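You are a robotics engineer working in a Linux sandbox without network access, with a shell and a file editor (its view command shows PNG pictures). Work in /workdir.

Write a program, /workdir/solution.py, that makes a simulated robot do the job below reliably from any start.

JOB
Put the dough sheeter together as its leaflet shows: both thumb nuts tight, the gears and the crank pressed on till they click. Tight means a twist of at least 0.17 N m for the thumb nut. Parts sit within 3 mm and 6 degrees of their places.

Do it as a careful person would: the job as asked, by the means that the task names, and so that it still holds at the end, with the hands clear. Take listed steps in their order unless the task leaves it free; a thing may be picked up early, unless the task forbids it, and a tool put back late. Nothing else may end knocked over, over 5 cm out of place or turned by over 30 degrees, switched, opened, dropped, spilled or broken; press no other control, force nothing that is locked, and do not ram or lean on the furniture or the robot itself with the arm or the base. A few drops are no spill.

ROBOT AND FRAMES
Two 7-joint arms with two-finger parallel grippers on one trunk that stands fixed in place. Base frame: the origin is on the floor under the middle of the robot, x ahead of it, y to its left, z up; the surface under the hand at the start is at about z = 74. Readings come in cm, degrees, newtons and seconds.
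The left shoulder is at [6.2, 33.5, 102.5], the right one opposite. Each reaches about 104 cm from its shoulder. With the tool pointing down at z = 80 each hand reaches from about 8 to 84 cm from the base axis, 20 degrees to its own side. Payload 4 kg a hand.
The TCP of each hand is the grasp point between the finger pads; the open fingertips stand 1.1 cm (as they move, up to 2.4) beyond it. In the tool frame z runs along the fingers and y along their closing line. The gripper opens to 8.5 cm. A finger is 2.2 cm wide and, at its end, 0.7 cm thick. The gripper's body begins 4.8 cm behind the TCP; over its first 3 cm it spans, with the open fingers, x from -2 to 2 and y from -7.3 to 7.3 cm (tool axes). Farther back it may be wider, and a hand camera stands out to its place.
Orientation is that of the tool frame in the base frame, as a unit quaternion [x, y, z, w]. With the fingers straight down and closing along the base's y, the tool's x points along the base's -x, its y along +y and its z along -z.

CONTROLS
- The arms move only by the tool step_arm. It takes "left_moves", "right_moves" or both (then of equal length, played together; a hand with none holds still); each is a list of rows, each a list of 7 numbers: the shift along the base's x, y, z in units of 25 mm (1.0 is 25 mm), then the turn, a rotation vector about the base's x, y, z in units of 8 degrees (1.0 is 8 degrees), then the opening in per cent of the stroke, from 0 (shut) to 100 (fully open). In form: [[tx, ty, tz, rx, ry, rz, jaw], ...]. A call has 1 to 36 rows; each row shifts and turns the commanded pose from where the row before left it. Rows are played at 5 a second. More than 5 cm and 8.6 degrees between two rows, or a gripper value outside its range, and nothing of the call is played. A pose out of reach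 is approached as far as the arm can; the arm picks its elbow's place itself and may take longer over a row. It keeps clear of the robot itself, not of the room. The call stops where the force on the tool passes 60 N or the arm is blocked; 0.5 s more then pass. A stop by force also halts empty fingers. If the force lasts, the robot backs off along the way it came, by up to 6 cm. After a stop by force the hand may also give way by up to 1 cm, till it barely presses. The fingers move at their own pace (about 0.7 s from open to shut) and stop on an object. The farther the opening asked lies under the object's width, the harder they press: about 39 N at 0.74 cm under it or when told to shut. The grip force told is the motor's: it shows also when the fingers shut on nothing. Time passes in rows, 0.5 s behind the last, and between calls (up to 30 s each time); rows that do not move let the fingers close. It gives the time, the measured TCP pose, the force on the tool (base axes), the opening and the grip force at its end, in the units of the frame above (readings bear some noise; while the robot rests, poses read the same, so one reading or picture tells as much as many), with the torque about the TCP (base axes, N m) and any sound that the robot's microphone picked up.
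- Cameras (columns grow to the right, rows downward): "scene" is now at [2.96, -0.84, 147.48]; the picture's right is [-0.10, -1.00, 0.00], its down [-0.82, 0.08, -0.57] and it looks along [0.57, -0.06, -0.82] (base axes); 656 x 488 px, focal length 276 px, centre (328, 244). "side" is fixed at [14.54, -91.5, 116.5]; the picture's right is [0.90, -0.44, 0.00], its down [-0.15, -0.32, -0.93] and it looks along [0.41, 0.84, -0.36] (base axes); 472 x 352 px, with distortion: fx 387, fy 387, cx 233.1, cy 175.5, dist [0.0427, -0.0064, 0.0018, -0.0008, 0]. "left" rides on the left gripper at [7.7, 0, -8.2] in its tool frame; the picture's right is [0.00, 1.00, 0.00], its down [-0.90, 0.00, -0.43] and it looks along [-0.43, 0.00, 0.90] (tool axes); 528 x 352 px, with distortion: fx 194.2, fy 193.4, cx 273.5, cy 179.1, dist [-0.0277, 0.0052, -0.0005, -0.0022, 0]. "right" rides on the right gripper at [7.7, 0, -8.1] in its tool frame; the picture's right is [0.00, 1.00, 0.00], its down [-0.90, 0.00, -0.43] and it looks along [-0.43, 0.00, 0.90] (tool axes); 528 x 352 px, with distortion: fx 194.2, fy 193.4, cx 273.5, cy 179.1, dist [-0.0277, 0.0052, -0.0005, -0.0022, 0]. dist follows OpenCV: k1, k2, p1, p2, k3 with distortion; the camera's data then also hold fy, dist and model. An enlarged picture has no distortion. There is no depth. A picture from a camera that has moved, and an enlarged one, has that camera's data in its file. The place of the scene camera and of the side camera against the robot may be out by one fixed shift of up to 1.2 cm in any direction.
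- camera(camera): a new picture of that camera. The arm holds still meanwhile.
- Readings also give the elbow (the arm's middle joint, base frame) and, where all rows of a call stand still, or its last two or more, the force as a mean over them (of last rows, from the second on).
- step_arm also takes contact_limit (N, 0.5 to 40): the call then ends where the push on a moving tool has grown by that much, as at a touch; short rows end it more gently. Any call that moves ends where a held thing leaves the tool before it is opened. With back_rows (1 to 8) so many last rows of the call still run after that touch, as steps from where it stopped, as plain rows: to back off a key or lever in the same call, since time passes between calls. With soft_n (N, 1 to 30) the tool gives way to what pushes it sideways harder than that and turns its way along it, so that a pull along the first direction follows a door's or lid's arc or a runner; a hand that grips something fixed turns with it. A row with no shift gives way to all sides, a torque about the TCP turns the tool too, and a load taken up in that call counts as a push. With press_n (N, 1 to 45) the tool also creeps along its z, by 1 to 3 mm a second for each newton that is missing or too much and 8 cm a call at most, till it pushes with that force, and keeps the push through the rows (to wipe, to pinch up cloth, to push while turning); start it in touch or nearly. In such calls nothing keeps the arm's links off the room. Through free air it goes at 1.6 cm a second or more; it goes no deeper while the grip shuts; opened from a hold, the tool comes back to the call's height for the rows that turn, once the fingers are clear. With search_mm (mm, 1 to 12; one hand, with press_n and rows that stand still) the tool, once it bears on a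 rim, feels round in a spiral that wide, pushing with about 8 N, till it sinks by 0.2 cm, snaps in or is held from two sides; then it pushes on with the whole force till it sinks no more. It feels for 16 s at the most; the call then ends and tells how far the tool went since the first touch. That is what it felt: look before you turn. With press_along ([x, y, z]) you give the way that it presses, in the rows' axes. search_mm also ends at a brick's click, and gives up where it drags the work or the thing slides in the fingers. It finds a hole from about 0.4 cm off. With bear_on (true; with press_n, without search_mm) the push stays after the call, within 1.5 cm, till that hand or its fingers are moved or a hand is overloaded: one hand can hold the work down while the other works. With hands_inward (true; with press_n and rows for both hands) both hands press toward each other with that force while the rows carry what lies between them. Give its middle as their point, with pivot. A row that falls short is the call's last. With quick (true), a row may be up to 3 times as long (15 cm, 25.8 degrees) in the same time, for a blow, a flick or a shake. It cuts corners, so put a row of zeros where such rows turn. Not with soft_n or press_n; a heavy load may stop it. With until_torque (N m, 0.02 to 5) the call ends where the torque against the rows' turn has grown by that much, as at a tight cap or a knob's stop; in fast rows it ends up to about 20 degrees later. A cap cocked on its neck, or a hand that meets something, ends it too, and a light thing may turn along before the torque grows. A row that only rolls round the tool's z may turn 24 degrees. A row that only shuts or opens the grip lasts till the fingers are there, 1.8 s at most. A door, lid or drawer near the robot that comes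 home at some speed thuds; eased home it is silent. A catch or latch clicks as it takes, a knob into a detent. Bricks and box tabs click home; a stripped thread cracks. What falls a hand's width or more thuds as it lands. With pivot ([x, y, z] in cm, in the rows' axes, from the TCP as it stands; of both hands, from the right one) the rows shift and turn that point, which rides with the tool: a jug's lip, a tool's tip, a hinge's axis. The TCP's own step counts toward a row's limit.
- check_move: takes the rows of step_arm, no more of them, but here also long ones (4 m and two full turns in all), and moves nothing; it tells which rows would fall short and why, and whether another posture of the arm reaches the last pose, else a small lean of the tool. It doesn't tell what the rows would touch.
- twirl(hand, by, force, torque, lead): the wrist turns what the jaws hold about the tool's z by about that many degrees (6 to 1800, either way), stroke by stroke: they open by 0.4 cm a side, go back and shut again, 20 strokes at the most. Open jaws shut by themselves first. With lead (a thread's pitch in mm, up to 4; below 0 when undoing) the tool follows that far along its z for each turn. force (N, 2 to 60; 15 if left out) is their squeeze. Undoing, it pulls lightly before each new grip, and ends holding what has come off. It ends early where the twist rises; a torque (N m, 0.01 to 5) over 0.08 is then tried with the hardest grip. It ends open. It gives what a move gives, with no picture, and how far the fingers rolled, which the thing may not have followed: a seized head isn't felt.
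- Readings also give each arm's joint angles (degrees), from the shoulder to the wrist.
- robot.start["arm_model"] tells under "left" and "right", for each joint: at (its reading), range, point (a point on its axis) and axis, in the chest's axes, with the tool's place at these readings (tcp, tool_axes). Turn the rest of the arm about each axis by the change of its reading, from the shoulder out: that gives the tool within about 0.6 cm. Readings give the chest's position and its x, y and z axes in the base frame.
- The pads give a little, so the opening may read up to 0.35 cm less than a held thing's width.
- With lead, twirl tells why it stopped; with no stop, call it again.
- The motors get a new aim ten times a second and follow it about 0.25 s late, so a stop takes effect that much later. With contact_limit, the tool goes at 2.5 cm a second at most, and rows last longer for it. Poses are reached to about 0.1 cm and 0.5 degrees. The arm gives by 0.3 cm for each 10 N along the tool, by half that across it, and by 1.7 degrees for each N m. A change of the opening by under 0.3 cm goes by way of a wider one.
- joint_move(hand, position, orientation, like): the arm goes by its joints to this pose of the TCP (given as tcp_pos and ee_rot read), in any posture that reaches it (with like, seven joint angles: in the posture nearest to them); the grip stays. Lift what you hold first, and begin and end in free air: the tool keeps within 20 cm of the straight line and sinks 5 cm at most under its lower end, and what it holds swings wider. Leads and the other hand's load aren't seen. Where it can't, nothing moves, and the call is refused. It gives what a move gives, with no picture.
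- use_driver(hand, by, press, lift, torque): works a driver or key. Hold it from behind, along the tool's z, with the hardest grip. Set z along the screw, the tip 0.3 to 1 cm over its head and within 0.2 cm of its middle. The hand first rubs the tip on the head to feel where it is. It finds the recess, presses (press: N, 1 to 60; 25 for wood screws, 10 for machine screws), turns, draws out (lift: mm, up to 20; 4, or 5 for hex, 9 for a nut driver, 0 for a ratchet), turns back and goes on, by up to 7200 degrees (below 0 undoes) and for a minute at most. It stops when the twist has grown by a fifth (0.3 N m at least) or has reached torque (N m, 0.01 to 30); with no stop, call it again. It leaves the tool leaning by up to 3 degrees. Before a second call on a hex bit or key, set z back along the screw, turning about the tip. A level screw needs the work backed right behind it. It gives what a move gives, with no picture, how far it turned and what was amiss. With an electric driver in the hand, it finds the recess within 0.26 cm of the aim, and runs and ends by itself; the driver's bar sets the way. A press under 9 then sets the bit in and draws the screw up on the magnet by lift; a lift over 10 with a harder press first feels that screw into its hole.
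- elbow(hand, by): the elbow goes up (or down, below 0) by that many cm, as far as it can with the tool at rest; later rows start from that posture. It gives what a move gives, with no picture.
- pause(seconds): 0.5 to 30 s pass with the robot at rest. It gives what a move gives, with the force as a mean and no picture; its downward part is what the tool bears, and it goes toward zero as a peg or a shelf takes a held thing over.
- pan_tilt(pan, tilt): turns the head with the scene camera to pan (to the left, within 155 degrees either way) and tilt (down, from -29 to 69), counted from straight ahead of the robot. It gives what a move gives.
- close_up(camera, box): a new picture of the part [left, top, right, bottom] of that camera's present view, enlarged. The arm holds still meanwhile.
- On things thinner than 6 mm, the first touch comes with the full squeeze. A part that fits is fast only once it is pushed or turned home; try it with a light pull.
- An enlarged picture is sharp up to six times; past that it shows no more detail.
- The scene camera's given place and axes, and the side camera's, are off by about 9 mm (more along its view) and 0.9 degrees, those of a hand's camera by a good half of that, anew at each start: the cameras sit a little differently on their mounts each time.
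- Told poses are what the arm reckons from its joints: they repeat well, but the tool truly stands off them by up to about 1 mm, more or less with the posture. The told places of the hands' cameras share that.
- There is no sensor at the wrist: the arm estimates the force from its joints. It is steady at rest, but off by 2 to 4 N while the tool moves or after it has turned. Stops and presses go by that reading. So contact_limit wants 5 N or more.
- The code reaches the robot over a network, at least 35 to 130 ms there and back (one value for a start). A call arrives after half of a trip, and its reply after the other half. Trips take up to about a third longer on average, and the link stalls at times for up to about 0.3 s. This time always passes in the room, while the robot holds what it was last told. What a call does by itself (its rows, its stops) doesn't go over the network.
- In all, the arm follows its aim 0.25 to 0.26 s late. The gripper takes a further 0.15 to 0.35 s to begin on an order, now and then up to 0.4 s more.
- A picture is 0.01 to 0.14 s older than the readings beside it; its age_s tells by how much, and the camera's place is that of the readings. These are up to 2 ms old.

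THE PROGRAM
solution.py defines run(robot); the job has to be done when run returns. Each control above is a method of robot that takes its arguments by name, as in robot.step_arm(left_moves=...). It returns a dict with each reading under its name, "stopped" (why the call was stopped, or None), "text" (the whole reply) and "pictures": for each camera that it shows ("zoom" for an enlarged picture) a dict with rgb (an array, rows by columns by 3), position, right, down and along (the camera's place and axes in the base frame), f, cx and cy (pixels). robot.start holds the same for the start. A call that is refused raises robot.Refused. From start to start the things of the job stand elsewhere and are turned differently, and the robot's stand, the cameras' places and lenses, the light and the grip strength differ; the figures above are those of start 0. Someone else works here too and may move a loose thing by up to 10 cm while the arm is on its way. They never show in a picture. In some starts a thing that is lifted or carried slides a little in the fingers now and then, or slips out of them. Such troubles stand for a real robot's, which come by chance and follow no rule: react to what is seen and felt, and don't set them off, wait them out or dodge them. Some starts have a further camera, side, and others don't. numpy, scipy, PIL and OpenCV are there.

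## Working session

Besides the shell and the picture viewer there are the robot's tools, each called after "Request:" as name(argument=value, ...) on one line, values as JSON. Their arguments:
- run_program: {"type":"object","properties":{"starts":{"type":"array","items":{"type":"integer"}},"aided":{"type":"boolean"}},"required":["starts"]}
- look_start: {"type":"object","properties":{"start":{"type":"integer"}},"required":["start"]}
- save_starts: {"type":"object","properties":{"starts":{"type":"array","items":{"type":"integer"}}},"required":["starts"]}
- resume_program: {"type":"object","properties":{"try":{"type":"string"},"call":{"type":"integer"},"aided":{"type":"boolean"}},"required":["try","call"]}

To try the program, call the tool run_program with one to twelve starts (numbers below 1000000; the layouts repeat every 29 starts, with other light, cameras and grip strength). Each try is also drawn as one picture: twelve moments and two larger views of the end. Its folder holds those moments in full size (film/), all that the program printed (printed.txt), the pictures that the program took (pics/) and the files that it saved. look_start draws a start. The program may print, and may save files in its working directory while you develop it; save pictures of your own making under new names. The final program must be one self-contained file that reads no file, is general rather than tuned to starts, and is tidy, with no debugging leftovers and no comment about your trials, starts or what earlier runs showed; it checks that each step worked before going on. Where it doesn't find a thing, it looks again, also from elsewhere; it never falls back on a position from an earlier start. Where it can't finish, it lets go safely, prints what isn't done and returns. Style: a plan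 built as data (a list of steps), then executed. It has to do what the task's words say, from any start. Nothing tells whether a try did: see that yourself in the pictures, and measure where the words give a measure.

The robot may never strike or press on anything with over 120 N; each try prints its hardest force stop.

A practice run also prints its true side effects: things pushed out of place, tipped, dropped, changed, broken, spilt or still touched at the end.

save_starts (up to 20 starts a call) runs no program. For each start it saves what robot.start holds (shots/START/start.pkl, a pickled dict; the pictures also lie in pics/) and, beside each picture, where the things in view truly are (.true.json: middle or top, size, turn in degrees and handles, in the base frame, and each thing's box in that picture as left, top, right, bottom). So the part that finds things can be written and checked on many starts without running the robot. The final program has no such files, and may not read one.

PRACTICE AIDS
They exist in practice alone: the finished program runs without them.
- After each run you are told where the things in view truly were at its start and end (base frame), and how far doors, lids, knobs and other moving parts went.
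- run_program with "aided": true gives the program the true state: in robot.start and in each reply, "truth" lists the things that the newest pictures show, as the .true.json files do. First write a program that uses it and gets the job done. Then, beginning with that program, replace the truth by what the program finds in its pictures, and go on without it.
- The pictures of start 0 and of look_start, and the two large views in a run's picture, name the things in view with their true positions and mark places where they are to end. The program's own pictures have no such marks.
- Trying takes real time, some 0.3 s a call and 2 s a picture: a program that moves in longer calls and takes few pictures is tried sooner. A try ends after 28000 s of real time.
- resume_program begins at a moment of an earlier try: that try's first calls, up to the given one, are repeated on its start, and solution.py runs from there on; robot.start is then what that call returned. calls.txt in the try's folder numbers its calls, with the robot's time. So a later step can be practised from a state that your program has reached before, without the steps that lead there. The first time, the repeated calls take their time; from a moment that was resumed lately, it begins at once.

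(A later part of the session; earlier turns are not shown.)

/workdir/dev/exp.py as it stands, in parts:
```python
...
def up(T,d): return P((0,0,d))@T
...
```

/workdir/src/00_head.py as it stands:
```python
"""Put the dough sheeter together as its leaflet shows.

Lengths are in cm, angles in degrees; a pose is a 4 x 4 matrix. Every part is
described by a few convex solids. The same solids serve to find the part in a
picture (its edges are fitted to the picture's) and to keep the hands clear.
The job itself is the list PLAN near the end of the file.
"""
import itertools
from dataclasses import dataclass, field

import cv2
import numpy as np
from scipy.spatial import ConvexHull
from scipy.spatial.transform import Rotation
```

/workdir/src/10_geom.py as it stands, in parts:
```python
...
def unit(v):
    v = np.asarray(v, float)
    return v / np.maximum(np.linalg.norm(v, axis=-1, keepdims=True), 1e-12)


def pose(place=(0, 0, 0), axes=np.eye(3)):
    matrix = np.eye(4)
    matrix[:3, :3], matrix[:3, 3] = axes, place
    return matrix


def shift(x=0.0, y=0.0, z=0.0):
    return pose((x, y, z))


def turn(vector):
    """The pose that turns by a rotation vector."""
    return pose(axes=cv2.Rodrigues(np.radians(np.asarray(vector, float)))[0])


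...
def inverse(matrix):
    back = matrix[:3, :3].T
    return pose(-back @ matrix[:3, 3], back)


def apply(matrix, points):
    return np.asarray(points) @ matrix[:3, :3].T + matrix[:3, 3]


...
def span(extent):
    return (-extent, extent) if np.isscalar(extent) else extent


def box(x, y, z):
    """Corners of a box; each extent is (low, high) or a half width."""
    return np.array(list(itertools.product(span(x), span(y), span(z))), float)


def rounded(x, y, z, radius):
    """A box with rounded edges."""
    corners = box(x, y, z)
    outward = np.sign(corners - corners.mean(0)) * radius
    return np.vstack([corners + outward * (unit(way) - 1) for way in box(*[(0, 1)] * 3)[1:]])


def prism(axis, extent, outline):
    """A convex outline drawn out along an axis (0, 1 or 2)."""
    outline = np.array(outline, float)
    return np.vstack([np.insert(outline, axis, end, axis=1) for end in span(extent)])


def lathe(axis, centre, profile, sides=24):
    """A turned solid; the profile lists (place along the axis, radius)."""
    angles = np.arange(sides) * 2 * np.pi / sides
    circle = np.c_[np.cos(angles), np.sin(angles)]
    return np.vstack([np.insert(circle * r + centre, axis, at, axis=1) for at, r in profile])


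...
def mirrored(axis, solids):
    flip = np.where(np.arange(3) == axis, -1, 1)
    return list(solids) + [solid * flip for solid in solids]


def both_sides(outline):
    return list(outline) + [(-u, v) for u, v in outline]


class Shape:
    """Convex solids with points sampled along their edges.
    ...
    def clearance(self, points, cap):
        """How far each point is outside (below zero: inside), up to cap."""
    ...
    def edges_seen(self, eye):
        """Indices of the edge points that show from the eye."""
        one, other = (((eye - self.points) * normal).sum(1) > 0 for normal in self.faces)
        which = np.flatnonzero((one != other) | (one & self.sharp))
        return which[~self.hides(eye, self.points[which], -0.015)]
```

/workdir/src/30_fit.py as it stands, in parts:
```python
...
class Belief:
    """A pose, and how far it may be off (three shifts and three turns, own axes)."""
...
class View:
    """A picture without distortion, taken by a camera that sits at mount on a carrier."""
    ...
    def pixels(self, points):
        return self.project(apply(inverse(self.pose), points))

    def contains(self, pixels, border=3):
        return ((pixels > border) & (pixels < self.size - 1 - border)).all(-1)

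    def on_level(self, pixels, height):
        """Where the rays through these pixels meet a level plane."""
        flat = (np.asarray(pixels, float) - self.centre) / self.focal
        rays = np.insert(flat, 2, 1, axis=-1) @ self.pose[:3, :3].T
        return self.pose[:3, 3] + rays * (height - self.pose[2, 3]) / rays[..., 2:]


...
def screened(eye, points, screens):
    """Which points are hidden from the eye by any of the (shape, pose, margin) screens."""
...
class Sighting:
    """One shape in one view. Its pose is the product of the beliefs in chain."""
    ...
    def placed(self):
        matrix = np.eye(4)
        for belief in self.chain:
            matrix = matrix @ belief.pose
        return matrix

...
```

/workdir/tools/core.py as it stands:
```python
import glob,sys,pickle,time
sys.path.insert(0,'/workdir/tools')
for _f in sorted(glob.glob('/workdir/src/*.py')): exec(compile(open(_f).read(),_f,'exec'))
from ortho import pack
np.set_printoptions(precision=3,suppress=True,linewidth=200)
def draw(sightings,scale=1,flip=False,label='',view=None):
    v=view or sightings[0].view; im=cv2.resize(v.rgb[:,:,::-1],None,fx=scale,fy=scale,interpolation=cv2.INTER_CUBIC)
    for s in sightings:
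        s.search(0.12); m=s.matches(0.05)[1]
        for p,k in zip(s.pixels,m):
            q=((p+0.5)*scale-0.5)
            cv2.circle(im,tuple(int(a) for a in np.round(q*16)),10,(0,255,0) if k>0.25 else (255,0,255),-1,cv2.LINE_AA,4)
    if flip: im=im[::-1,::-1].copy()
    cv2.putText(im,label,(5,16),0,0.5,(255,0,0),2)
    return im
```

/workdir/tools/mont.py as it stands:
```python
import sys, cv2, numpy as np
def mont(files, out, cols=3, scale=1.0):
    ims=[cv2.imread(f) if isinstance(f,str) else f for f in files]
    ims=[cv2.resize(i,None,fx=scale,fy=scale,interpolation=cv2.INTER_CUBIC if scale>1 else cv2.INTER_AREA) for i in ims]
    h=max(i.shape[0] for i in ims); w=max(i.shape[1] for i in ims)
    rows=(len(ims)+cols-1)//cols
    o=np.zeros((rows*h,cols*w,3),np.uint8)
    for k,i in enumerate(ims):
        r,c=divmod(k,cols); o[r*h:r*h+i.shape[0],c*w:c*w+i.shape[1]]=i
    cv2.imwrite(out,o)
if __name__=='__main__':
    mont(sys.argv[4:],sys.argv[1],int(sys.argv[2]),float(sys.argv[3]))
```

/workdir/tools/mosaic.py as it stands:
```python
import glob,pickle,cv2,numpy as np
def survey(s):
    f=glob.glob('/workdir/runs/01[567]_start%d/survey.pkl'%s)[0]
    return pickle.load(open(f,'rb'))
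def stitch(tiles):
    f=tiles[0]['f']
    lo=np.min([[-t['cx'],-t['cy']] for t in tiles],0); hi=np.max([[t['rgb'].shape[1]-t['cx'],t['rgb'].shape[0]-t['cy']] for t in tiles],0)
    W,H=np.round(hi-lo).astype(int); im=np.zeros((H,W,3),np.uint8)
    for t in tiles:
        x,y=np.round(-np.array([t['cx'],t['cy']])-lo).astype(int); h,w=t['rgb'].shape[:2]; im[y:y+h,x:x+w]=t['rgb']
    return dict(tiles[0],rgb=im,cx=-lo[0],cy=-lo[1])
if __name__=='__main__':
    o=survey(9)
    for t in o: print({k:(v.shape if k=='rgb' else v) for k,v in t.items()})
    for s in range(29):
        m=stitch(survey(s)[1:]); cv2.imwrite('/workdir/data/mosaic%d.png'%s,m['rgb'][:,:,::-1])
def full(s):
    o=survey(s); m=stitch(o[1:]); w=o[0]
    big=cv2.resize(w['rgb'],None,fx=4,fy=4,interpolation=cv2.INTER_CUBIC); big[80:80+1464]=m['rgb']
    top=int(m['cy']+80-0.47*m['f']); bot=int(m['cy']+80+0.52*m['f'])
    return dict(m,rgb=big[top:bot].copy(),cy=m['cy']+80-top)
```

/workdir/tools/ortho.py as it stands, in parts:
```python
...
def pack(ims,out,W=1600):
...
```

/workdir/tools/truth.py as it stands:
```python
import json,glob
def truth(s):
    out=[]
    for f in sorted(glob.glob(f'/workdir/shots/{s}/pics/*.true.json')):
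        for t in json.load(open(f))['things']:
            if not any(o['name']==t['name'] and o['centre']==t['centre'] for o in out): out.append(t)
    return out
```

View /workdir/view/a.png

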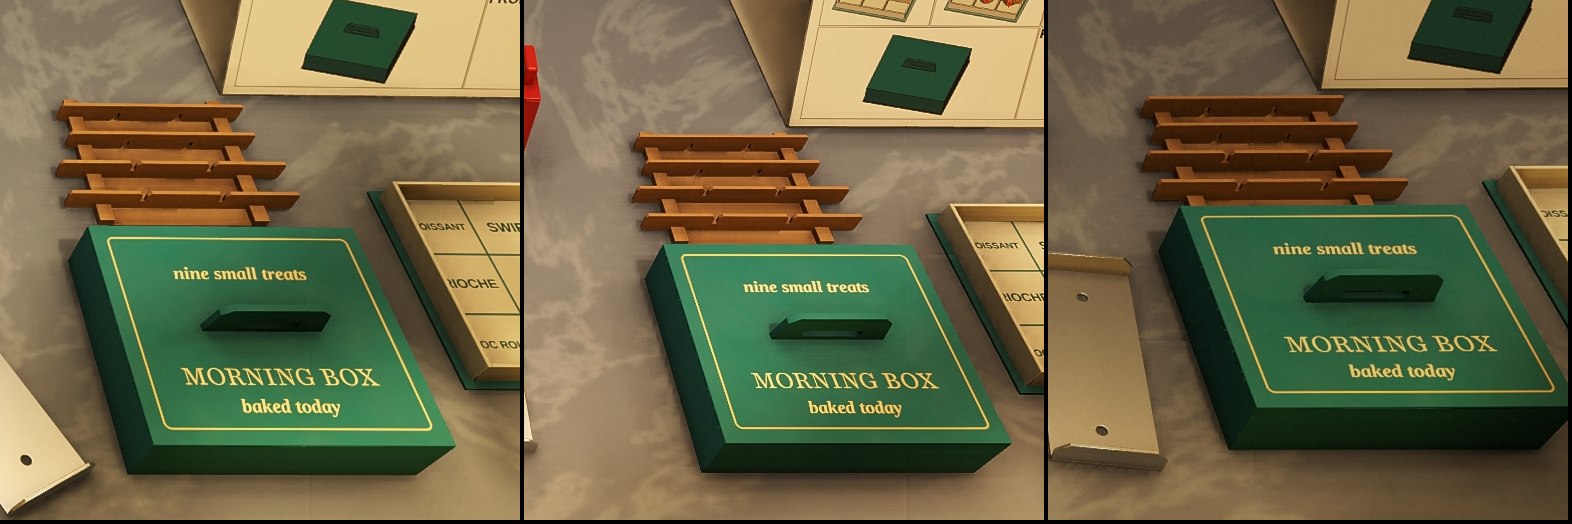

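```bash
cd /workdir && cat > /tmp/m.py <<'EOF'
import sys; sys.path.insert(0,'/workdir/tools')
from core import *
from mosaic import full
def cam(p): return pose(p['position'],Rotation.from_matrix(np.c_[p['right'],p['down'],p['along']]).as_matrix())
for s,off,top,bot,han,div in [(18,(1660,429),[(91,226),(355,228),(455,446),(154,445)],[(69,260),(128,474),(416,474)],[(213,312),(331,316),(201,330),(312,331)],[(60,104),(242,106),(64,193),(299,195)]),(10,(1764-1048,367),[(1183,206),(1469,205),(1583,406),(1254,407)],[(1159,244),(1230,449),(1540,449)],[(1320,275),(1444,279),(1304,301),(1427,302)],[(1148,97),(1343,97),(1155,181),(1408,181)])]:
    m=full(s); v=View(m,Belief(cam(m)),Belief(np.eye(4)))
    print(v.on_level(np.add(bot,off),74)[:,:2].ravel())
    for z in (78.5,79,79.5): print(z,v.on_level(np.add(top,off),z)[:,:2].ravel())
    print(v.on_level(np.add(han[:2],off),82)[:,:2].ravel(),v.on_level(np.add(han[2:],off),79)[:,:2].ravel())
    print(v.on_level(np.add(div,off),77)[:,:2].ravel())
m=full(9); v=View(m,Belief(cam(m)),Belief(np.eye(4)))
k=2624/2576
p=np.array([(920,1016),(1030,1016),(920,1030),(885,1186),(1018,1186),(1016,1208),(938,1042),(958,1042),(912,1184),(936,1184)])*k+[0,m['cy']-896]
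print(v.on_level(p,75.3)[:,:2]); print(v.on_level(np.array([(955,1253),(1016,916)])*k+[0,m['cy']-896],76.5))
EOF
python3 /tmp/m.py; cat tools/pfit.py
```

```text
[ 50.888 -31.996  34.035 -31.971  34.032 -51.291]
78.5 [ 50.97  -32.373  50.79  -51.743  34.039 -51.481  34.109 -32.217]
79 [ 50.631 -32.141  50.453 -51.373  33.822 -51.113  33.891 -31.986]
79.5 [ 50.293 -31.909  50.116 -51.002  33.605 -50.744  33.674 -31.755]
[ 41.773 -37.114  41.473 -44.797] [ 42.101 -37.531  42.023 -45.082]
[ 64.003 -33.515  63.786 -48.371  55.035 -31.75   54.844 -49.763]
[ 67.871 -41.385  50.267 -41.222  50.272 -61.373]
78.5 [ 67.538 -41.541  67.64  -61.817  50.598 -61.778  50.517 -41.164]
79 [ 67.081 -41.243  67.182 -61.374  50.262 -61.336  50.182 -40.869]
79.5 [ 66.624 -40.945  66.724 -60.932  49.926 -60.893  49.846 -40.574]
[ 58.332 -46.568  58.001 -54.407] [ 58.575 -46.839  58.493 -54.941]
[ 80.393 -42.96   80.397 -58.134  71.396 -41.08   71.401 -59.669]
[[52.502 25.668]
 [52.512 18.006]
 [51.346 25.449]
 [39.677 25.442]
 [39.688 17.053]
 [38.203 16.97 ]
 [50.372 24.029]
 [50.374 22.658]
 [39.816 23.765]
 [39.818 22.25 ]]
[[34.752 19.935 76.5  ]
 [60.437 19.896 76.5  ]]
from core import *
from scipy.spatial import cKDTree
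a=np.radians(25.5); CR=np.c_[[0,1,0],[-np.cos(a),0,-np.sin(a)],[-np.sin(a),0,np.cos(a)]]
def mounts9():
    try: return {h:Belief(m,[.3]*3+[.3]*3) for h,m in pickle.load(open('/workdir/data/mounts9.pkl','rb')).items()}
    except FileNotFoundError: pass
    return {'left':Belief(pose(CR@[-0.429,-3.458,-10.726],CR)@turn([-0.459,-0.127,-0.475]),[.3]*3+[.3]*3),'right':Belief(pose(CR@[-0.343,-3.816,-11.564],CR)@turn([0.028,-0.302,-0.111]),[.3]*3+[.3]*3)}
def views(f,M):
    V=[];car={}
    for p in pickle.load(open(f,'rb')):
        h=p['cam']
        if h=='scene' or 'dist' in p: V.append(None); continue
        C=Rotation.from_matrix(np.c_[p['right'],p['down'],p['along']]).as_matrix()
        k=(h,tuple(p['state'][h+'_tcp_pos']))
        c=car.setdefault(k,Belief(pose(k[1],C@CR.T),[.04]*3+[.02]*3))
        v=View(p,c,M[h]); v.tag=p['tag']; v.state=p['state']; v.cam=h; V.append(v)
    return V,list(car.values())
def asp(v): return dict(rgb=v.rgb,O=v.pose[:3,3],C=v.pose[:3,:3],K=np.r_[v.focal,v.centre])
def verts(m): return np.vstack(list(m['solids'])+[r for r,n in m.get('rims',[])])
def pfit(model,P,V,beliefs,others=[],screens=[],reaches=(0.5,0.3,0.2,0.12,0.1,0.08),sp=0.3,fixed=(),chains=None):
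    P=dict(P); P0=dict(P); names=[k for k in P if k not in fixed]
    for reach in reaches:
        m=model(**P); sh=Shape(**m); V0=verts(m)
        # which vertices carry each edge point
        E=[];off=0
        for s in m['solids']:
            t=cKDTree(s)
            E+=[(off+t.query(e[0])[1],off+t.query(e[1])[1]) for e in Shape.hull_edges(ConvexHull(s))]; off+=len(s)
        for r,n in m.get('rims',[]): E+=[(off+i,off+(i-1)%len(r)) for i in range(len(r))]; off+=len(r)
        L=[]
        for i,j in E:
            n=max(1,round(np.linalg.norm(V0[j]-V0[i])/m.get('spacing',0.25))); L+=[(i,j,(k+.5)/n) for k in range(n)]
        L=np.array(L); f=lambda W,L:W[L[:,0].astype(int)]*(1-L[:,2:])+W[L[:,1].astype(int)]*L[:,2:]
        L=L[cKDTree(f(V0,L)).query(sh.points)[1]]
        D=[f(verts(model(**{**P,k:P[k]+0.01})),L)-sh.points for k in names]
        S=[Sighting(v,sh,[b],screens) for v in V if v for b in beliefs] if chains is None else [Sighting(v,sh,c,screens) for v,c in chains]
        for s in S: s.search(reach)
        S=[s for s in S if len(s.points)>5]
        B=beliefs+others
        fr=[(b,k) for b in B for k in np.flatnonzero(b.spread)]; spr=np.r_[[b.spread[k] for b,k in fr],[sp]*len(names)]
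        J=[np.zeros((len(s.points),len(spr))) for s in S]
        for c,(b,k) in enumerate(fr):
            kept,b.pose=b.pose,b.pose@nudge(np.eye(6)[k]*.01)
            for s,j in zip(S,J):
                if b in (s.view.carrier,s.view.mount,*s.chain): j[:,c]=s.moved()/.01
            b.pose=kept
        for c,d in enumerate(D):
            for s,j in zip(S,J):
                kept=s.points; s.points=kept+d[s.which]; j[:,len(fr)+c]=s.moved()/.01; s.points=kept
        for blur in np.geomspace(.7,.25,6)*reach:
            st=np.r_[np.concatenate([difference(b.prior,b.pose)[b.spread>0] for b in B]),[P[k]-P0[k] for k in names]]
            A=np.diag(spr**-2.); g=-st/spr**2
            for s,j in zip(S,J):
                mi,me=s.matches(blur); w=me*s.lengths/(.25+((.01+.3*blur)*s.scale)**2); A+=j.T@(j*w[:,None]); g+=j.T@(w*mi)
            x=np.linalg.solve(A,g); it=iter(x)
            for b in B: b.pose=b.pose@nudge([next(it) if s else 0 for s in b.spread])
            dx=list(it)
            if names:
                for k,d in zip(names,dx): P[k]+=d
                dd=sum(d*k/.01 for d,k in zip(D,dx))
                for s in S: s.points=s.points+dd[s.which]
    sd=np.sqrt(np.diag(np.linalg.inv(A)))[len(fr):]
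    print(model.__name__,', '.join(f"{k}={P[k]:.3f}"+('?' if e>0.03 else '') for k,e in zip(names,sd)))
    for b in beliefs: print('  pose',b.pose[:3,3],Rotation.from_matrix(b.pose[:3,:3]).as_euler('ZYX',degrees=True))
    print('  share',sum(s.matches(.05)[1]@s.lengths for s in S)/sum(s.lengths.sum() for s in S))
    sh=Shape(**model(**P))
    for s in S: s.shape=sh
    return P,S
def tri(obs,scale=1,flip=True):
    A=np.zeros((3,3));g=np.zeros(3)
    for v,x,y in obs:
        u=(np.array([x,y])+.5)/scale-.5
        if flip: u=v.size-1-u
        d=unit(v.pose[:3,:3]@np.r_[(u-v.centre)/v.focal,1]); Q=np.eye(3)-np.outer(d,d); A+=Q; g+=Q@v.pose[:3,3]
    return np.linalg.solve(A,g)
def defaults(f):
    import inspect
    return {k:float(v.default) for k,v in inspect.signature(f).parameters.items()}
```

```bash
cd /workdir && cat > src/20_parts.py <<'EOF'


# ---------------------------------------------------------------------------
# The things on the table
# ---------------------------------------------------------------------------
# A part's axes are those of the frame once it is fitted: x along the rollers
# toward the gears, z up.

@dataclass
class Grip:
    """Where the pads may take a part: about a point, closing along an axis."""
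    point: tuple
    axis: np.ndarray
    width: float
    depths: tuple           # how far the fingertips may go past the point, best first
    cost: float = 0.0


@dataclass(eq=False)
class Kind:
    name: str
    shape: Shape
    colour: str = None
    painted: int = None     # so many of the first solids have that colour (None: all)
    count: int = 1
    ups: tuple = (Z,)       # which of its directions may point up when it lies still
    symmetries: tuple = (np.eye(4),)
    grips: tuple = ()
    raised: tuple = (0,)    # how high above the table it commonly rests


def about(axis, count):
    return [turn(axis * 360 * k / count) for k in range(count)]


def frame_shape():
    def cheek(outline):
        return prism(0, (9.2, 10.4), outline)

    def flank(z):
        return np.interp(z, (1.45, 14.6), (6.1, 4.0)), z

    prong = [cheek([(0.45, 6.5), flank(6.5), flank(6.8), (0.75, 6.8)]),
             cheek([(0.75, 6.8), flank(6.8), flank(8.2), (0.92, 8.2), (0.75, 7.8)]),
             cheek([(1.25, 8.2), flank(8.2), flank(14.6), (1.425, 14.6), (1.25, 14.2)]),
             box((4.72, 9.2), (3.32, 4.89), (7.86, 8.58)),
             box((4.72, 6.48), (4.89, 8.78), (7.86, 8.58))]
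    end = mirrored(1, prong) + [cheek(both_sides([flank(1.45), flank(6.5)])),
                                box((8.2, 8.38), 1.3, (1.45, 2.2))]
    base = [rounded((-11.2, 13.6), 6.2, (0, 1.45), 0.25), box((10.6, 13.39), 3.26, (1.45, 4.0)),
            box((10.6, 10.75), 3.09, (4.0, 4.92)), box((13.21, 13.39), 3.09, (4.0, 4.92)),
            *mirrored(1, [box(8.38, (1.3, 1.46), (1.45, 2.2)),
                          box((10.6, 13.39), (3.09, 3.26), (4.0, 4.92))])]
    pins = [lathe(2, (9.8, -2.7), [(14.6, 0.39), (15.48, 0.39), (15.72, 0.25)], 16),
            lathe(2, (9.8, 2.7), [(14.6, 0.39), (17.9, 0.39)], 16),
            *mirrored(1, [lathe(2, (5.6, 6), [(8.58, 0.293), (9.4, 0.293), (9.62, 0.15)], 16)])]
    return Shape(mirrored(0, end) + base + mirrored(0, pins), spacing=0.4)


def roller_solids(half):
    return [lathe(0, (0, 0), [(-half, 2), (half, 2)]),
            lathe(0, (0, 0), [(-10.8, 0.6), (-10.7, 0.7), (11.1, 0.7)], 16),
            lathe(0, (0, 0), [(11.1, 0.6), (12.33, 0.6), (12.43, 0.5)], 16)]


def gear_kind(name, colour):
    shape = Shape([lathe(0, (0, 0), [(-0.59, 2.12), (0.59, 2.12)])],
                  [rim(0, (0, 0), 0.59 * way, 0.63, way) for way in (1, -1)])
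    return Kind(name, shape, colour, ups=(Z, X), raised=(0.4,),
                symmetries=[a @ b for a in about(X, 24) for b in about(Z, 2)],
                grips=[Grip((x, 0, 0), Y, 4.24, (0.8, 0.5), cost)
                       for x, cost in ((0.45, 0), (0.7, 1), (0, 0.3))])


FRAME = Kind("frame", frame_shape(), "cream", 32)
SCRAPER = Kind(
    "scraper",
    Shape([prism(0, 8, both_sides([(1.1, 0), (1.1, 0.82), (0.38, 1.12)])),
           prism(0, 8, both_sides([(0.38, 1.12), (0.38, 2.95), (0.08, 3.6)]))]),
    "green", ups=(Z, (0, 0.947, -0.32)), symmetries=about(Z, 2),
    grips=[Grip((x, 0, 2.2), Y, 0.76, (0.75, 0.35), x / 3) for x in (0, 2, 4)])
STEEL_ROLLER = Kind(
    "steel roller",
    Shape(roller_solids(8.65) + [lathe(0, (0, 0), [(-9.13, 0.94), (9.13, 0.94)], 16),
                                 lathe(0, (0, 0), [(12.43, 0.4), (14.8, 0.4), (14.9, 0.3)], 16)]),
    symmetries=about(X, 36), raised=(0.5,),
    grips=[Grip((x, 0, 0), Y, 4.0, (1.4, 0.9), abs(x)) for x in (0, 2, -2)])
BLUE_ROLLER = Kind("blue roller", Shape(roller_solids(8.7)), "blue", 1,
                   symmetries=about(X, 36), raised=(0.5,), grips=STEEL_ROLLER.grips)
BLOCK = Kind(
    "bearing block",
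    Shape([box(1, 1.2, (0, 2.56))] + mirrored(1, [
        prism(0, 1, [(0.45, 2.56), (1.2, 2.56), (1.2, 2.87), (0.74, 2.87)]),
        prism(0, 1, [(0.74, 2.87), (1.2, 2.87), (1.2, 3.67), (0.92, 3.67), (0.74, 3.33)]),
        *mirrored(0, [box((0.645, 1), (1.2, 1.6), (0, 3.67))])])),
    "yellow", count=2, ups=(Z, X, Y, -Z), symmetries=about(Z, 2),
    grips=[Grip((0, 0, 2.2), X, 2.0, (0.8, 0.4)), Grip((0, 0, 1.8), Y, 3.2, (0.8, 0.4, 0), 2)])
SHELF = Kind(
    "feed shelf",
    Shape([box(7.955, 3.47, (0, 0.257))]
          + mirrored(0, [prism(0, (7.955, 8.18), both_sides([(3.47, 0), (3.47, 1.23), (2.73, 2)]))]),
          [rim(2, (x, 0), z, 0.39, way) for x in (5.6, -5.6) for z, way in ((0.257, 1), (0, -1))]),
    count=2, ups=(Z, -Z), symmetries=about(Z, 2),
    grips=[Grip((8.07, y, 1.2), X, 0.23, (0.7, 0.35), abs(y)) for y in (0, 0.6, -0.6, 1.2, -1.2)])
CAP = Kind(
    "bearing cap",
    Shape([box(1, 3.6, (2.36, 3)), box(0.57, 1.16, (0, 2.36)), rounded(1, 1, (2.8, 4.44), 0.2)],
          [rim(2, (0, y), z, 0.46, way) for y in (2.7, -2.7) for z, way in ((3, 1), (2.36, -1))]),
    "red", count=2, ups=(Z, (0, 0.695, 0.719), X, -Z, (0, 0.48, -0.88)), symmetries=about(Z, 2),
    grips=[Grip((0, 0, 3.2), X, 2.0, (0.75, 0.35)), Grip((0, 0, 2.68), Y, 7.2, (0.6, 0.1, -0.2), 2)])
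TIE_BAR = Kind(
    "tie bar",
    Shape([rounded(4.5, 0.88, (0.3, 2.25), 0.42), box(10.87, 0.98, (0, 0.78))],
          [rim(2, (x, 0), z, 0.46, way) for x in (9.8, -9.8) for z, way in ((0.78, 1), (0, -1))]),
    "black", 1, ups=(Z, Y, -Z), symmetries=about(Z, 2),
    grips=[Grip((x, 0, 1.4), Y, 1.76, (0.45, 0.15), x / 2) for x in (0, 2.5)])
NUT = Kind(
    "thumb nut",
    Shape([lathe(2, (0, 0), [(0.51, 1.1), (0.61, 1.2), (1.82, 1.2), (1.92, 1.1)]),
           lathe(2, (0, 0), [(0, 0.77), (0.51, 0.77)], 16)],
          [rim(2, (0, 0), 1.92, 0.43), rim(2, (0, 0), 0, 0.43, -1)]),
    "black", 1, count=2, ups=(Z, X, -Z), symmetries=about(Z, 24),
    grips=[Grip((0, 0, 1.3), Y, 2.4, (0.4,))])
BRASS_GEAR = gear_kind("brass gear", "yellow")
BLACK_GEAR = gear_kind("black gear", "black")
GUARD = Kind(
    "gear guard",
    Shape([box((0.69, 0.94), 2.88, (3.9, 10.1)), box(0.94, 2.88, (10.1, 10.34)),
           rounded(0.49, 1.5, (10.11, 12.39), 0.28),
           *mirrored(1, [box((-0.94, 0.69), (2.63, 2.88), (0, 10.1)),
                         box((0.69, 0.94), (0.56, 2.88), (0, 3.9))])]),
    "red", ups=(Z, X, -X, Y),
    grips=[Grip((0.4, 0, 11.4), Y, 3.0, (0.8, 0.4)), Grip((0, 0, 11.4), X, 0.98, (0.8, 0.4), 0.5),
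           Grip((0, 0, 8.5), Y, 5.76, (0.6, 0, -0.3), 2)])
CRANK = Kind(
    "crank",
    Shape([lathe(0, (5, 0), [(2.13, 0.58), (2.65, 1), (5.38, 1), (5.65, 0.89), (5.76, 0.62)]),
           lathe(0, (0, 0), [(0, 1), (1.67, 1)]),
           prism(0, (1.67, 2.13), [(y, side * z) for side in (1, -1) for y, z in
                                   ((-0.57, 0.76), (-0.17, 0.92), (4.85, 0.92), (5.77, 0.5))])],
          [rim(0, (0, 0), 0, 0.6, -1)]),
    "black", 1, ups=(Z, -Z), grips=[Grip((4.1, 5, 0), Y, 2.0, (0.65, 0.3))])

LEAFLET = Kind(
    "leaflet",
    Shape([apply(shift(z=0.53) @ turn(30 * Y), box((0, 0.3), 21, (0, 30)))],
          bulk=[prism(1, 21, [(0, 0), (16, 0), (15.2, 26.3)])], spacing=0.6), "cream")
BOX_LID = Kind("box lid", Shape([box(8.6, 9.9, (0, 4.8))], bulk=[box(0.5, 4.2, (4.8, 8.2))], spacing=0.5),
               "teal", symmetries=about(Z, 2))
DIVIDERS = Kind(
    "divider rack",
    Shape([box((x - 0.2, x + 0.2), y, (0.5, 3)) for x, y in ((-4.5, 9.2), (-1.5, 9.2), (1.5, 7.5), (4.5, 7.5))],
          bulk=[box(6.3, 6.5, (0, 1.5))], spacing=0.5), "yellow")
ROLLER_RACK = Kind(
    "roller rack",
    Shape([box(5.8, 0.75, (0, 0.45))] + mirrored(0, [box((5.8, 7), 1.8, (0, 1.3)),
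                                                     *mirrored(1, [box((5.8, 7), (5.2, 6.4), (0, 1.3))])]),
          bulk=mirrored(0, [box((5.8, 7), 6.4, (0, 0.45))])), "yellow", symmetries=about(Z, 2))
CAP_RACK = Kind("cap rack", Shape([box(1.5, 4.26, (0, 0.6))] + mirrored(0, [box((1.5, 3.26), 4.26, (0, 2.94))])),
                "yellow", symmetries=about(Z, 2))
GEAR_RACK = Kind(
    "gear rack",
    Shape([box(3.8, (-8.1, 6.93), (0, 0.34)),
           *[box(2, (y - 0.2, y + 0.2), (0.34, 1.5)) for y in (-0.85, 0.85, 3.95, 5.65)],
           *[box(3.2, (y, y + 0.17), (0.34, 1.2)) for y in (-6.6, -4.37)],
           *mirrored(0, [box((3.03, 3.2), (-6.43, -4.37), (0.34, 1.2))])]), "yellow")

# In the order in which they are looked for: what is found explains its part of the picture.
KINDS = [LEAFLET, FRAME, BOX_LID, BLUE_ROLLER, STEEL_ROLLER, SCRAPER, GUARD, SHELF, TIE_BAR,
         DIVIDERS, GEAR_RACK, CAP_RACK, ROLLER_RACK, CAP, CRANK, BLACK_GEAR, BRASS_GEAR, BLOCK, NUT]
EOF
cat > /tmp/m.py <<'EOF'
import sys; sys.path.insert(0,'/workdir/tools')
import time; t=time.time()
from core import *
print(time.time()-t,[(k.name,len(k.shape.points)) for k in KINDS])
from mosaic import full
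from truth import truth
def cam(p): return pose(p['position'],Rotation.from_matrix(np.c_[p['right'],p['down'],p['along']]).as_matrix())
ims=[]
for s in (23,19,13,2,10,28):
    m=full(s); im=cv2.resize(m['rgb'],None,fx=.5,fy=.5,interpolation=cv2.INTER_AREA)
    H,W=im.shape[:2]; im=im[int(H*.2):int(H*.9),int(W*.18):int(W*.82)]
    g=np.median(im.reshape(-1,3),0); print(s,g)
    r,g,b=np.moveaxis((im+4.)/(g+4),2,0)
    M=dict(red=(r>2.2*g)&(b>.62*g),green=(g>1.5*r)&(g>1.2*b),teal=(g>1.5*r)&(g<1.2*b)&(b<1.35*g),blue=(b>1.8*r)&(b>1.35*g),yellow=(r>1.6*b)&(g>1.2*b)&(r>.9*g),black=(np.maximum(np.maximum(r,g),b)<.65)&(r<1.6*b)&(g<1.3*r)&(b<1.6*r),cream=(g>1.15*b)&(r<1.2*g)&(r>.85*g)|(g>1.35))
    C=dict(cream=(200,255,255),yellow=(0,160,255),red=(0,0,255),green=(0,200,0),teal=(160,160,0),blue=(255,0,0),black=(0,0,0))
    o=np.full(im.shape,128,np.uint8)
    for k in C: o[M[k]]=C[k]
    ims+=[cv2.resize(o,(790,int(790*o.shape[0]/o.shape[1])))]
pack(ims,'a')
EOF
python3 /tmp/m.py
```

```text
2.19195294380188 [('leaflet', 314), ('frame', 3882), ('box lid', 336), ('blue roller', 2272), ('steel roller', 2488), ('scraper', 724), ('gear guard', 824), ('feed shelf', 600), ('tie bar', 786), ('divider rack', 420), ('gear rack', 1028), ('cap rack', 464), ('roller rack', 552), ('bearing cap', 482), ('crank', 850), ('black gear', 248), ('brass gear', 248), ('bearing block', 364), ('thumb nut', 360)]
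23 [215. 197. 148.]
19 [108.  89.  63.]
13 [133.  98.  69.]
2 [95. 78. 53.]
10 [97. 80. 57.]
28 [124. 110.  87.]
```

View /workdir/view/a.png

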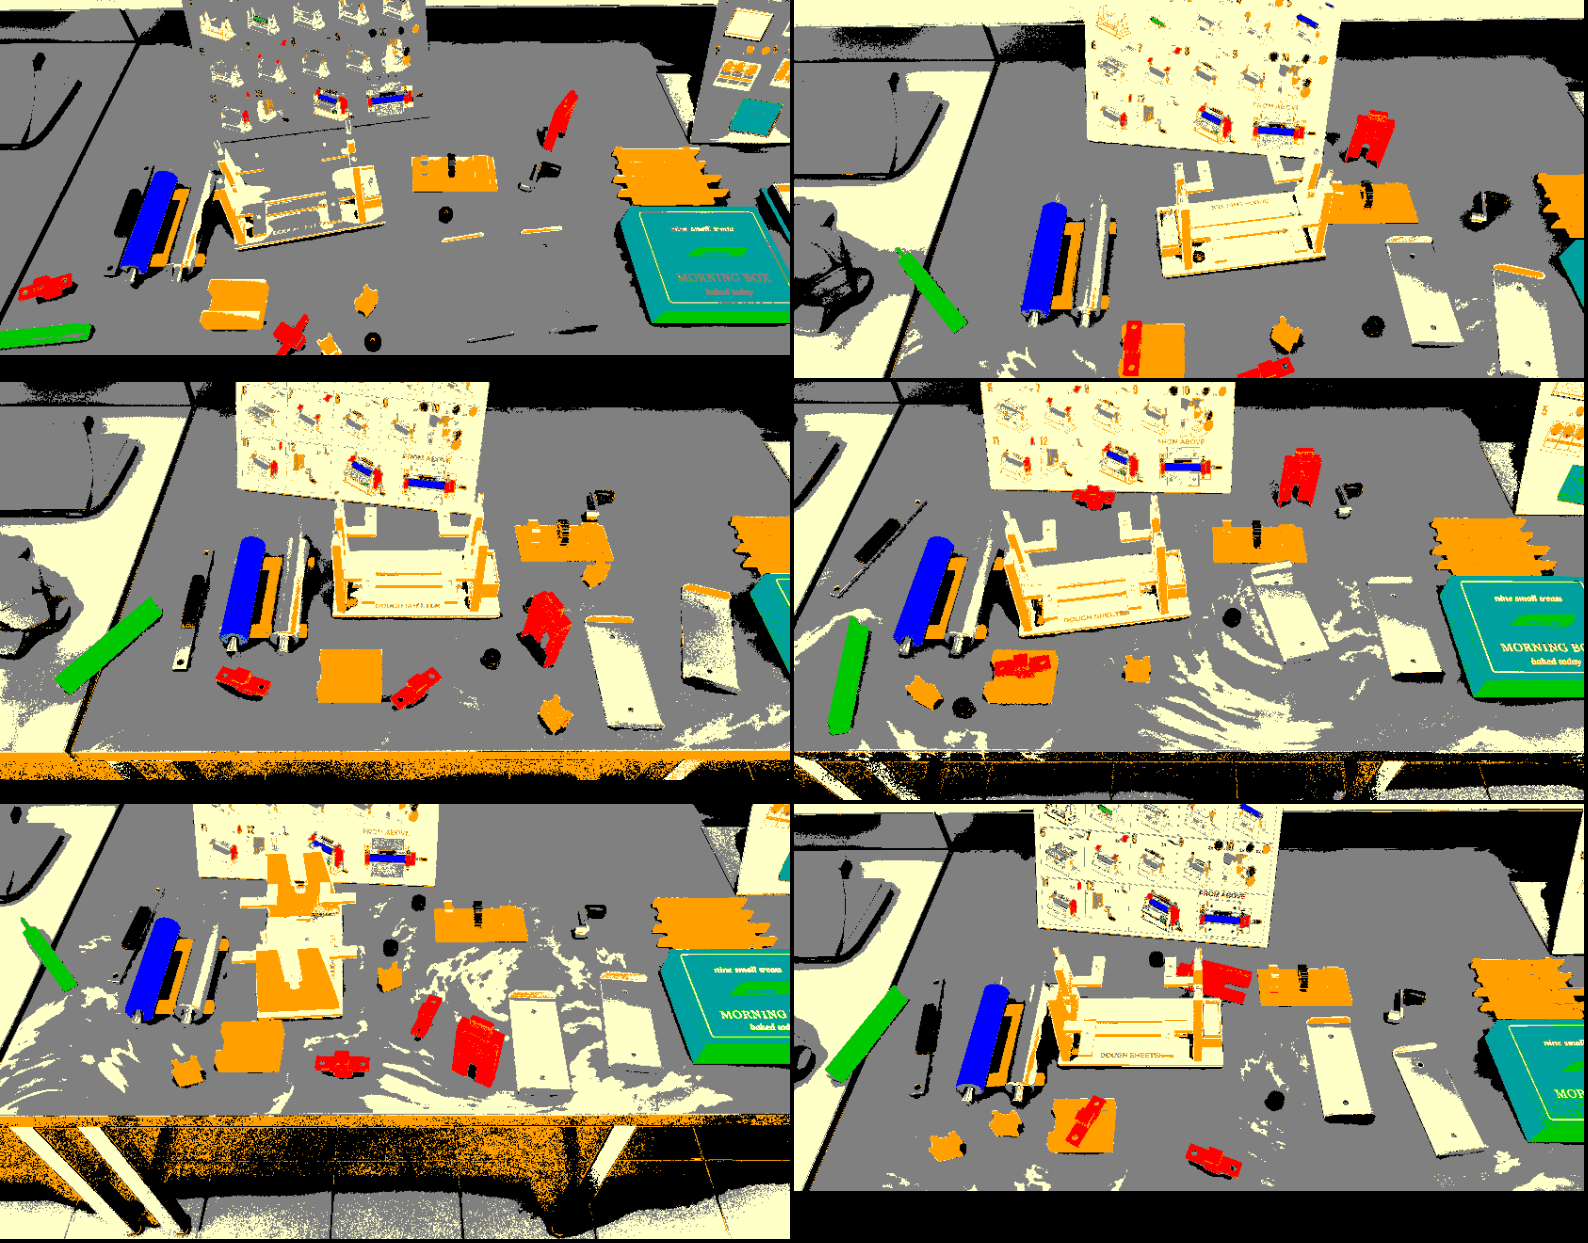

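```bash
cd /workdir && cat > src/40_find.py <<'EOF'


# ---------------------------------------------------------------------------
# Searching a picture for a thing
# ---------------------------------------------------------------------------

TABLE = 74.0
DIRECTIONS = 8


def colour_masks(view):
    rgb = cv2.GaussianBlur(view.rgb, (0, 0), 1).astype(np.float32) + 4
    r, g, b = np.moveaxis(rgb / np.median(rgb[::4, ::4], (0, 1)), 2, 0)
    dark = (r < 0.65) & (g < 0.65) & (b < 0.75)
    return {"red": (r > 2.1 * g) & (b > 0.62 * g),
            "green": (g > 1.4 * r) & (g > 1.2 * b),
            "teal": (g > 1.4 * r) & (g < 1.2 * b) & (b < 1.35 * g),
            "blue": (b > 1.8 * r) & (b > 1.35 * g),
            "yellow": (r > 1.5 * b) & (g > 1.2 * b) & (r > 0.9 * g),
            "black": dark & (r < 1.6 * b) & (g < 1.3 * r) & (b < 1.6 * r),
            "cream": (g > 1.1) | (g > 1.12 * b) & (r > 0.9 * g) & (r < 1.3 * g)}


def edge_maps(view):
    """How plainly an edge runs through each pixel, for each direction."""
    dx, dy = (cv2.Sobel(view.smooth, -1, *way, scale=1 / 8) for way in ((1, 0), (0, 1)))
    xx, yy, xy = (cv2.blur(np.einsum("ijk,ijk->ij", a, b), (3, 3))
                  for a, b in ((dx, dx), (dy, dy), (dx, dy)))
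    power = np.hypot(xx - yy, 2 * xy) + 1e-6
    strength = 255 * power / (power + 8.0 ** 2)
    angles = np.arange(DIRECTIONS, dtype=np.float32) * 2 * np.pi / DIRECTIONS
    return [(strength * np.clip(2.5 * ((xx - yy) * np.cos(a) + 2 * xy * np.sin(a)) / power - 1.3, 0, 1))
            .astype(np.uint8) for a in angles]


def lookup(image, pixels, *layer):
    """The nearest pixels' values; places outside read as the picture's border."""
    columns = np.clip((pixels[..., 0] + 0.5).astype(int), 0, image.shape[-1] - 1)
    rows = np.clip((pixels[..., 1] + 0.5).astype(int), 0, image.shape[-2] - 1)
    return image[(*layer, rows, columns)]


def resting(kind, up):
    """The pose in which a thing lies on the plane z = 0 with its direction up on top."""
    tipped = pose(axes=Rotation.align_vectors([Z], [unit(up)])[0].as_matrix())
    lowest = apply(tipped, np.vstack(kind.shape.solids))[:, 2].min()
    return shift(*-apply(tipped, kind.shape.middle)[:2], -lowest) @ tipped


def yaws(kind, up, step):
    """The turns about the vertical that make a difference to a thing lying that way."""
    same = sum(unit(up) @ s[:3, :3] @ unit(up) > 0.999 for s in kind.symmetries)
    return [turn(Z * a) for a in np.linspace(0, 360 / same, int(360 / same / step) + 1, False)]


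@functools.cache
def paint_marks(kind):
    """Points spread through the coloured part of a thing."""
    painted = Shape([], bulk=kind.shape.solids[:kind.painted])
    points = np.random.default_rng(0).uniform(*painted.corners[[0, -1]], (3000, 3))
    return points[painted.clearance(points, 0.1) < -0.08][:24]


class Search:
    """Finds things of a kind in one view, given the things that are known to be there."""

    def __init__(self, view):
        self.view, self.masks, self.edges = view, colour_masks(view), edge_maps(view)

    def unexplained(self, colour, known):
        """The pixels of a colour that no known thing accounts for."""
        mask = self.masks[colour].astype(np.uint8)
        for kind, where in known:
            if colour == kind.colour or (kind, colour) == (BOX_LID, "green"):
                self.blank(mask, kind.shape.solids[:kind.painted], where)
        return mask

    def blank(self, mask, solids, where):
        for solid in solids:
            outline = cv2.convexHull(self.view.pixels(apply(where, solid)).round().astype(np.int32))
            cv2.fillConvexPoly(mask, outline, 0)

    def widened(self, pixels):
        """The edge maps with each edge spread by so many pixels, and how much they are shrunk."""
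        shrink = max(1, int(pixels / 1.5))
        disc = cv2.getStructuringElement(cv2.MORPH_ELLIPSE, (2 * round(0.8 * pixels) + 1,) * 2)
        maps = np.array([cv2.GaussianBlur(cv2.dilate(layer, disc)[::shrink, ::shrink], (0, 0),
                                          0.5 * pixels / shrink) for layer in self.edges])
        maps[:, [0, -1]] = maps[:, :, [0, -1]] = 0
        return maps, shrink

    def guesses(self, kind, mask, low, high, levels):
        """Slide the thing's outline over the region in each way it can lie: (merit, pose) pairs."""
        view, shape, eye = self.view, kind.shape, self.view.pose[:3, 3]
        slack = max(0.25, shape.radius / 22)
        middle = np.r_[(low + high) / 2, TABLE]
        maps, shrink = self.widened(slack * view.focal / np.linalg.norm(middle - eye))
        side = min(30 * slack, (eye[2] - TABLE) / 3)
        counts = np.ceil((high - low) / side).astype(int)
        cells = grid(*[np.linspace(a, b, 2 * n + 1)[1::2] for a, b, n in zip(low, high, counts)],
                     TABLE + np.array(levels))
        steps = np.arange(-side / 2, side / 2, 1.4 * slack)
        offsets, found = grid(steps, steps, [0]), []
        for up in kind.ups:
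            rest = resting(kind, up)
            ways = [yaw @ rest for yaw in yaws(kind, up, np.degrees(2.2 * slack / shape.radius))]
            for cell in cells:
                if kind.colour:
                    height = apply(rest, paint_marks(kind))[:, 2].mean()
                    if lookup(mask, view.pixels(cell + 1.4 * offsets + height * Z)).sum() < 6:
                        continue
                for way in ways:
                    where, places, tint = pose(cell) @ way, offsets, 1
                    if kind.colour:
                        marks = apply(where, paint_marks(kind)[:12])
                        tint = lookup(mask, view.pixels(marks + offsets[:, None])).mean(1)
                        places, tint = offsets[tint > 0.5], tint[tint > 0.5]
                        if not len(places):
                            continue
                    which = shape.edges_seen(apply(inverse(where), eye))
                    which = which[np.linspace(0, len(which) - 1, 60).astype(int)]
                    points = apply(where, shape.points[which])
                    along = view.pixels(points + shape.pieces[which] @ way[:3, :3].T) - view.pixels(points)
                    layers = np.round(np.arctan2(along[:, 0], -along[:, 1]) / np.pi * DIRECTIONS)
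                    merits = tint * lookup(maps, view.pixels(points + places[:, None]) / shrink,
                                           layers.astype(int) % DIRECTIONS).mean(1)
                    found.append((merits.max(), pose(places[merits.argmax()]) @ where))
        return sorted(found, key=lambda guess: -guess[0])

    def find(self, kind, known, low, high, levels=None, tries=14):
        """The best (merit, pose) for one more thing of this kind between low and high."""
        view, shape = self.view, kind.shape
        mask = self.unexplained(kind.colour, known) if kind.colour else None
        screens = [(other.shape, where, 0.03) for other, where in known]
        best, tried = (0.0, None), []
        for _, where in self.guesses(kind, mask, np.array(low), np.array(high), levels or kind.raised)[:300]:
            middle = apply(where, shape.middle)
            if sum(np.linalg.norm(middle - other) < shape.radius / 2 for other in tried) > tries / 2:
                continue
            marks = apply(where, paint_marks(kind))
            if screened(view.pose[:3, 3], marks, screens).mean() > 0.6:
                continue
            tried.append(middle)
            belief = Belief(pose(middle), (2, 2, 0.2, 1, 1, 15))
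            sighting = Sighting(view, shape, [belief, Belief(pose(-middle) @ where)], screens)
            slack = max(0.25, shape.radius / 22)
            share, matched = fit([sighting], [belief], (1.6 * slack, 0.8 * slack, 0.12))
            where = sighting.placed()
            marks = apply(where, paint_marks(kind))
            shown = ~screened(view.pose[:3, 3], marks, screens) & view.contains(view.pixels(marks))
            tint = lookup(mask, view.pixels(marks)) if kind.colour else np.ones(len(marks))
            merit = share * min(1, 0.15 + tint[shown].sum() / (shown.sum() + 0.5)) * shown.mean() ** 0.25
            best = max(best, (merit, where), key=lambda guess: guess[0])
            if len(tried) >= tries:
                break
        return best
EOF
python3 - <<'EOF'
p='/workdir/src/10_geom.py'; s=open(p).read()
s=s.replace('''def box(x, y, z):''','''def grid(xs, ys, zs):
    return np.array(list(itertools.product(xs, ys, zs)), float)


def box(x, y, z):''').replace("return np.array(list(itertools.product(span(x), span(y), span(z))), float)","return grid(span(x), span(y), span(z))")
open(p,'w').write(s)
p='/workdir/src/00_head.py'; s=open(p).read()
s=s.replace('import itertools','import functools\nimport itertools'); open(p,'w').write(s)
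EOF
cat > tools/tfind.py <<'EOF'
import os; os.environ['OMP_NUM_THREADS']=os.environ['OPENBLAS_NUM_THREADS']='1'
import sys; sys.path.insert(0,'/workdir/tools')
from core import *
cv2.setNumThreads(1)
from mosaic import full
from truth import truth
def cam(p): return pose(p['position'],Rotation.from_matrix(np.c_[p['right'],p['down'],p['along']]).as_matrix())
TN={'frame':'sheeter frame','scraper':'roller scraper'}
def one(s):
    m=full(s); v=View(m,Belief(cam(m)),Belief(np.eye(4),[.9]*3+[.5]*3)); T=truth(s)
    S=Search(v); known=[]; out=[]
    for k in KINDS:
        for i in range(k.count):
            t=time.time(); merit,w=S.find(k,known,(18,-66),(100 if k is LEAFLET else 88,66))
            e=''
            if w is not None:
                c=apply(w,k.shape.middle); d=[np.linalg.norm((c-x['centre'])) for x in T if x['name']==TN.get(k.name,k.name)]
                if d: e='e%.1f'%min(d)
                known.append((k,w))
            out.append('%s %.2f %s %.0fs'%(k.name,merit,e,time.time()-t))
    print(s,' | '.join(out),flush=True)
    im=draw([Sighting(v,k.shape,[Belief(w)]) for k,w in known]); cv2.imwrite('/workdir/view/found%d.png'%s,im)
if __name__=='__main__':
    import multiprocessing as mp
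    with mp.Pool(2) as p: p.map(one,[int(a) for a in sys.argv[1:]] or range(29),1)
EOF
python3 tools/tfind.py 1 28
```

```text
28 leaflet 0.33  2s | frame 0.59 e2.2 6s | box lid 0.39  1s | blue roller 0.45 e2.6 1s | steel roller 0.24 e48.1 6s | scraper 0.62 e2.8 1s | gear guard 0.25 e4.2 4s | feed shelf 0.56 e1.9 12s | feed shelf 0.85 e2.1 12s | tie bar 0.51 e2.8 6s | divider rack 0.44  2s | gear rack 0.50  2s | cap rack 0.41  2s | roller rack 0.25  1s | bearing cap 0.64 e2.1 3s | bearing cap 0.63 e2.2 2s | crank 0.59  16s | black gear 0.58 e2.2 3s | brass gear 0.21 e53.6 1s | bearing block 0.54 e2.5 5s | bearing block 0.23 e31.6 5s | thumb nut 0.80 e2.2 4s | thumb nut 0.75 e2.8 4s
1 leaflet 0.83  2s | frame 0.54 e2.1 8s | box lid 0.47  0s | blue roller 0.50 e1.8 0s | steel roller 0.58 e1.9 7s | scraper 0.51 e1.7 1s | gear guard 0.24 e1.7 4s | feed shelf 0.64 e2.1 12s | feed shelf 0.56 e31.4 11s | tie bar 0.46 e1.9 7s | divider rack 0.45  2s | gear rack 0.49  2s | cap rack 0.48  2s | roller rack 0.39  1s | bearing cap 0.53 e1.9 3s | bearing cap 0.47 e1.9 2s | crank 0.49  18s | black gear 0.54 e2.2 3s | brass gear 0.35 e27.2 1s | bearing block 0.56 e2.2 7s | bearing block 0.48 e2.3 7s | thumb nut 0.76 e2.1 4s | thumb nut 0.69 e2.5 4s
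```

```bash
cd /workdir && python3 - <<'EOF'
import cv2,sys
sys.path.insert(0,'tools')
from ortho import pack
a=cv2.imread('view/found28.png'); b=cv2.imread('view/found1.png'); print(a.shape,b.shape)
pack([a[60:1150,480:2070]],'a')
EOF
```

```text
(1176, 2624, 3) (1036, 2624, 3)
```

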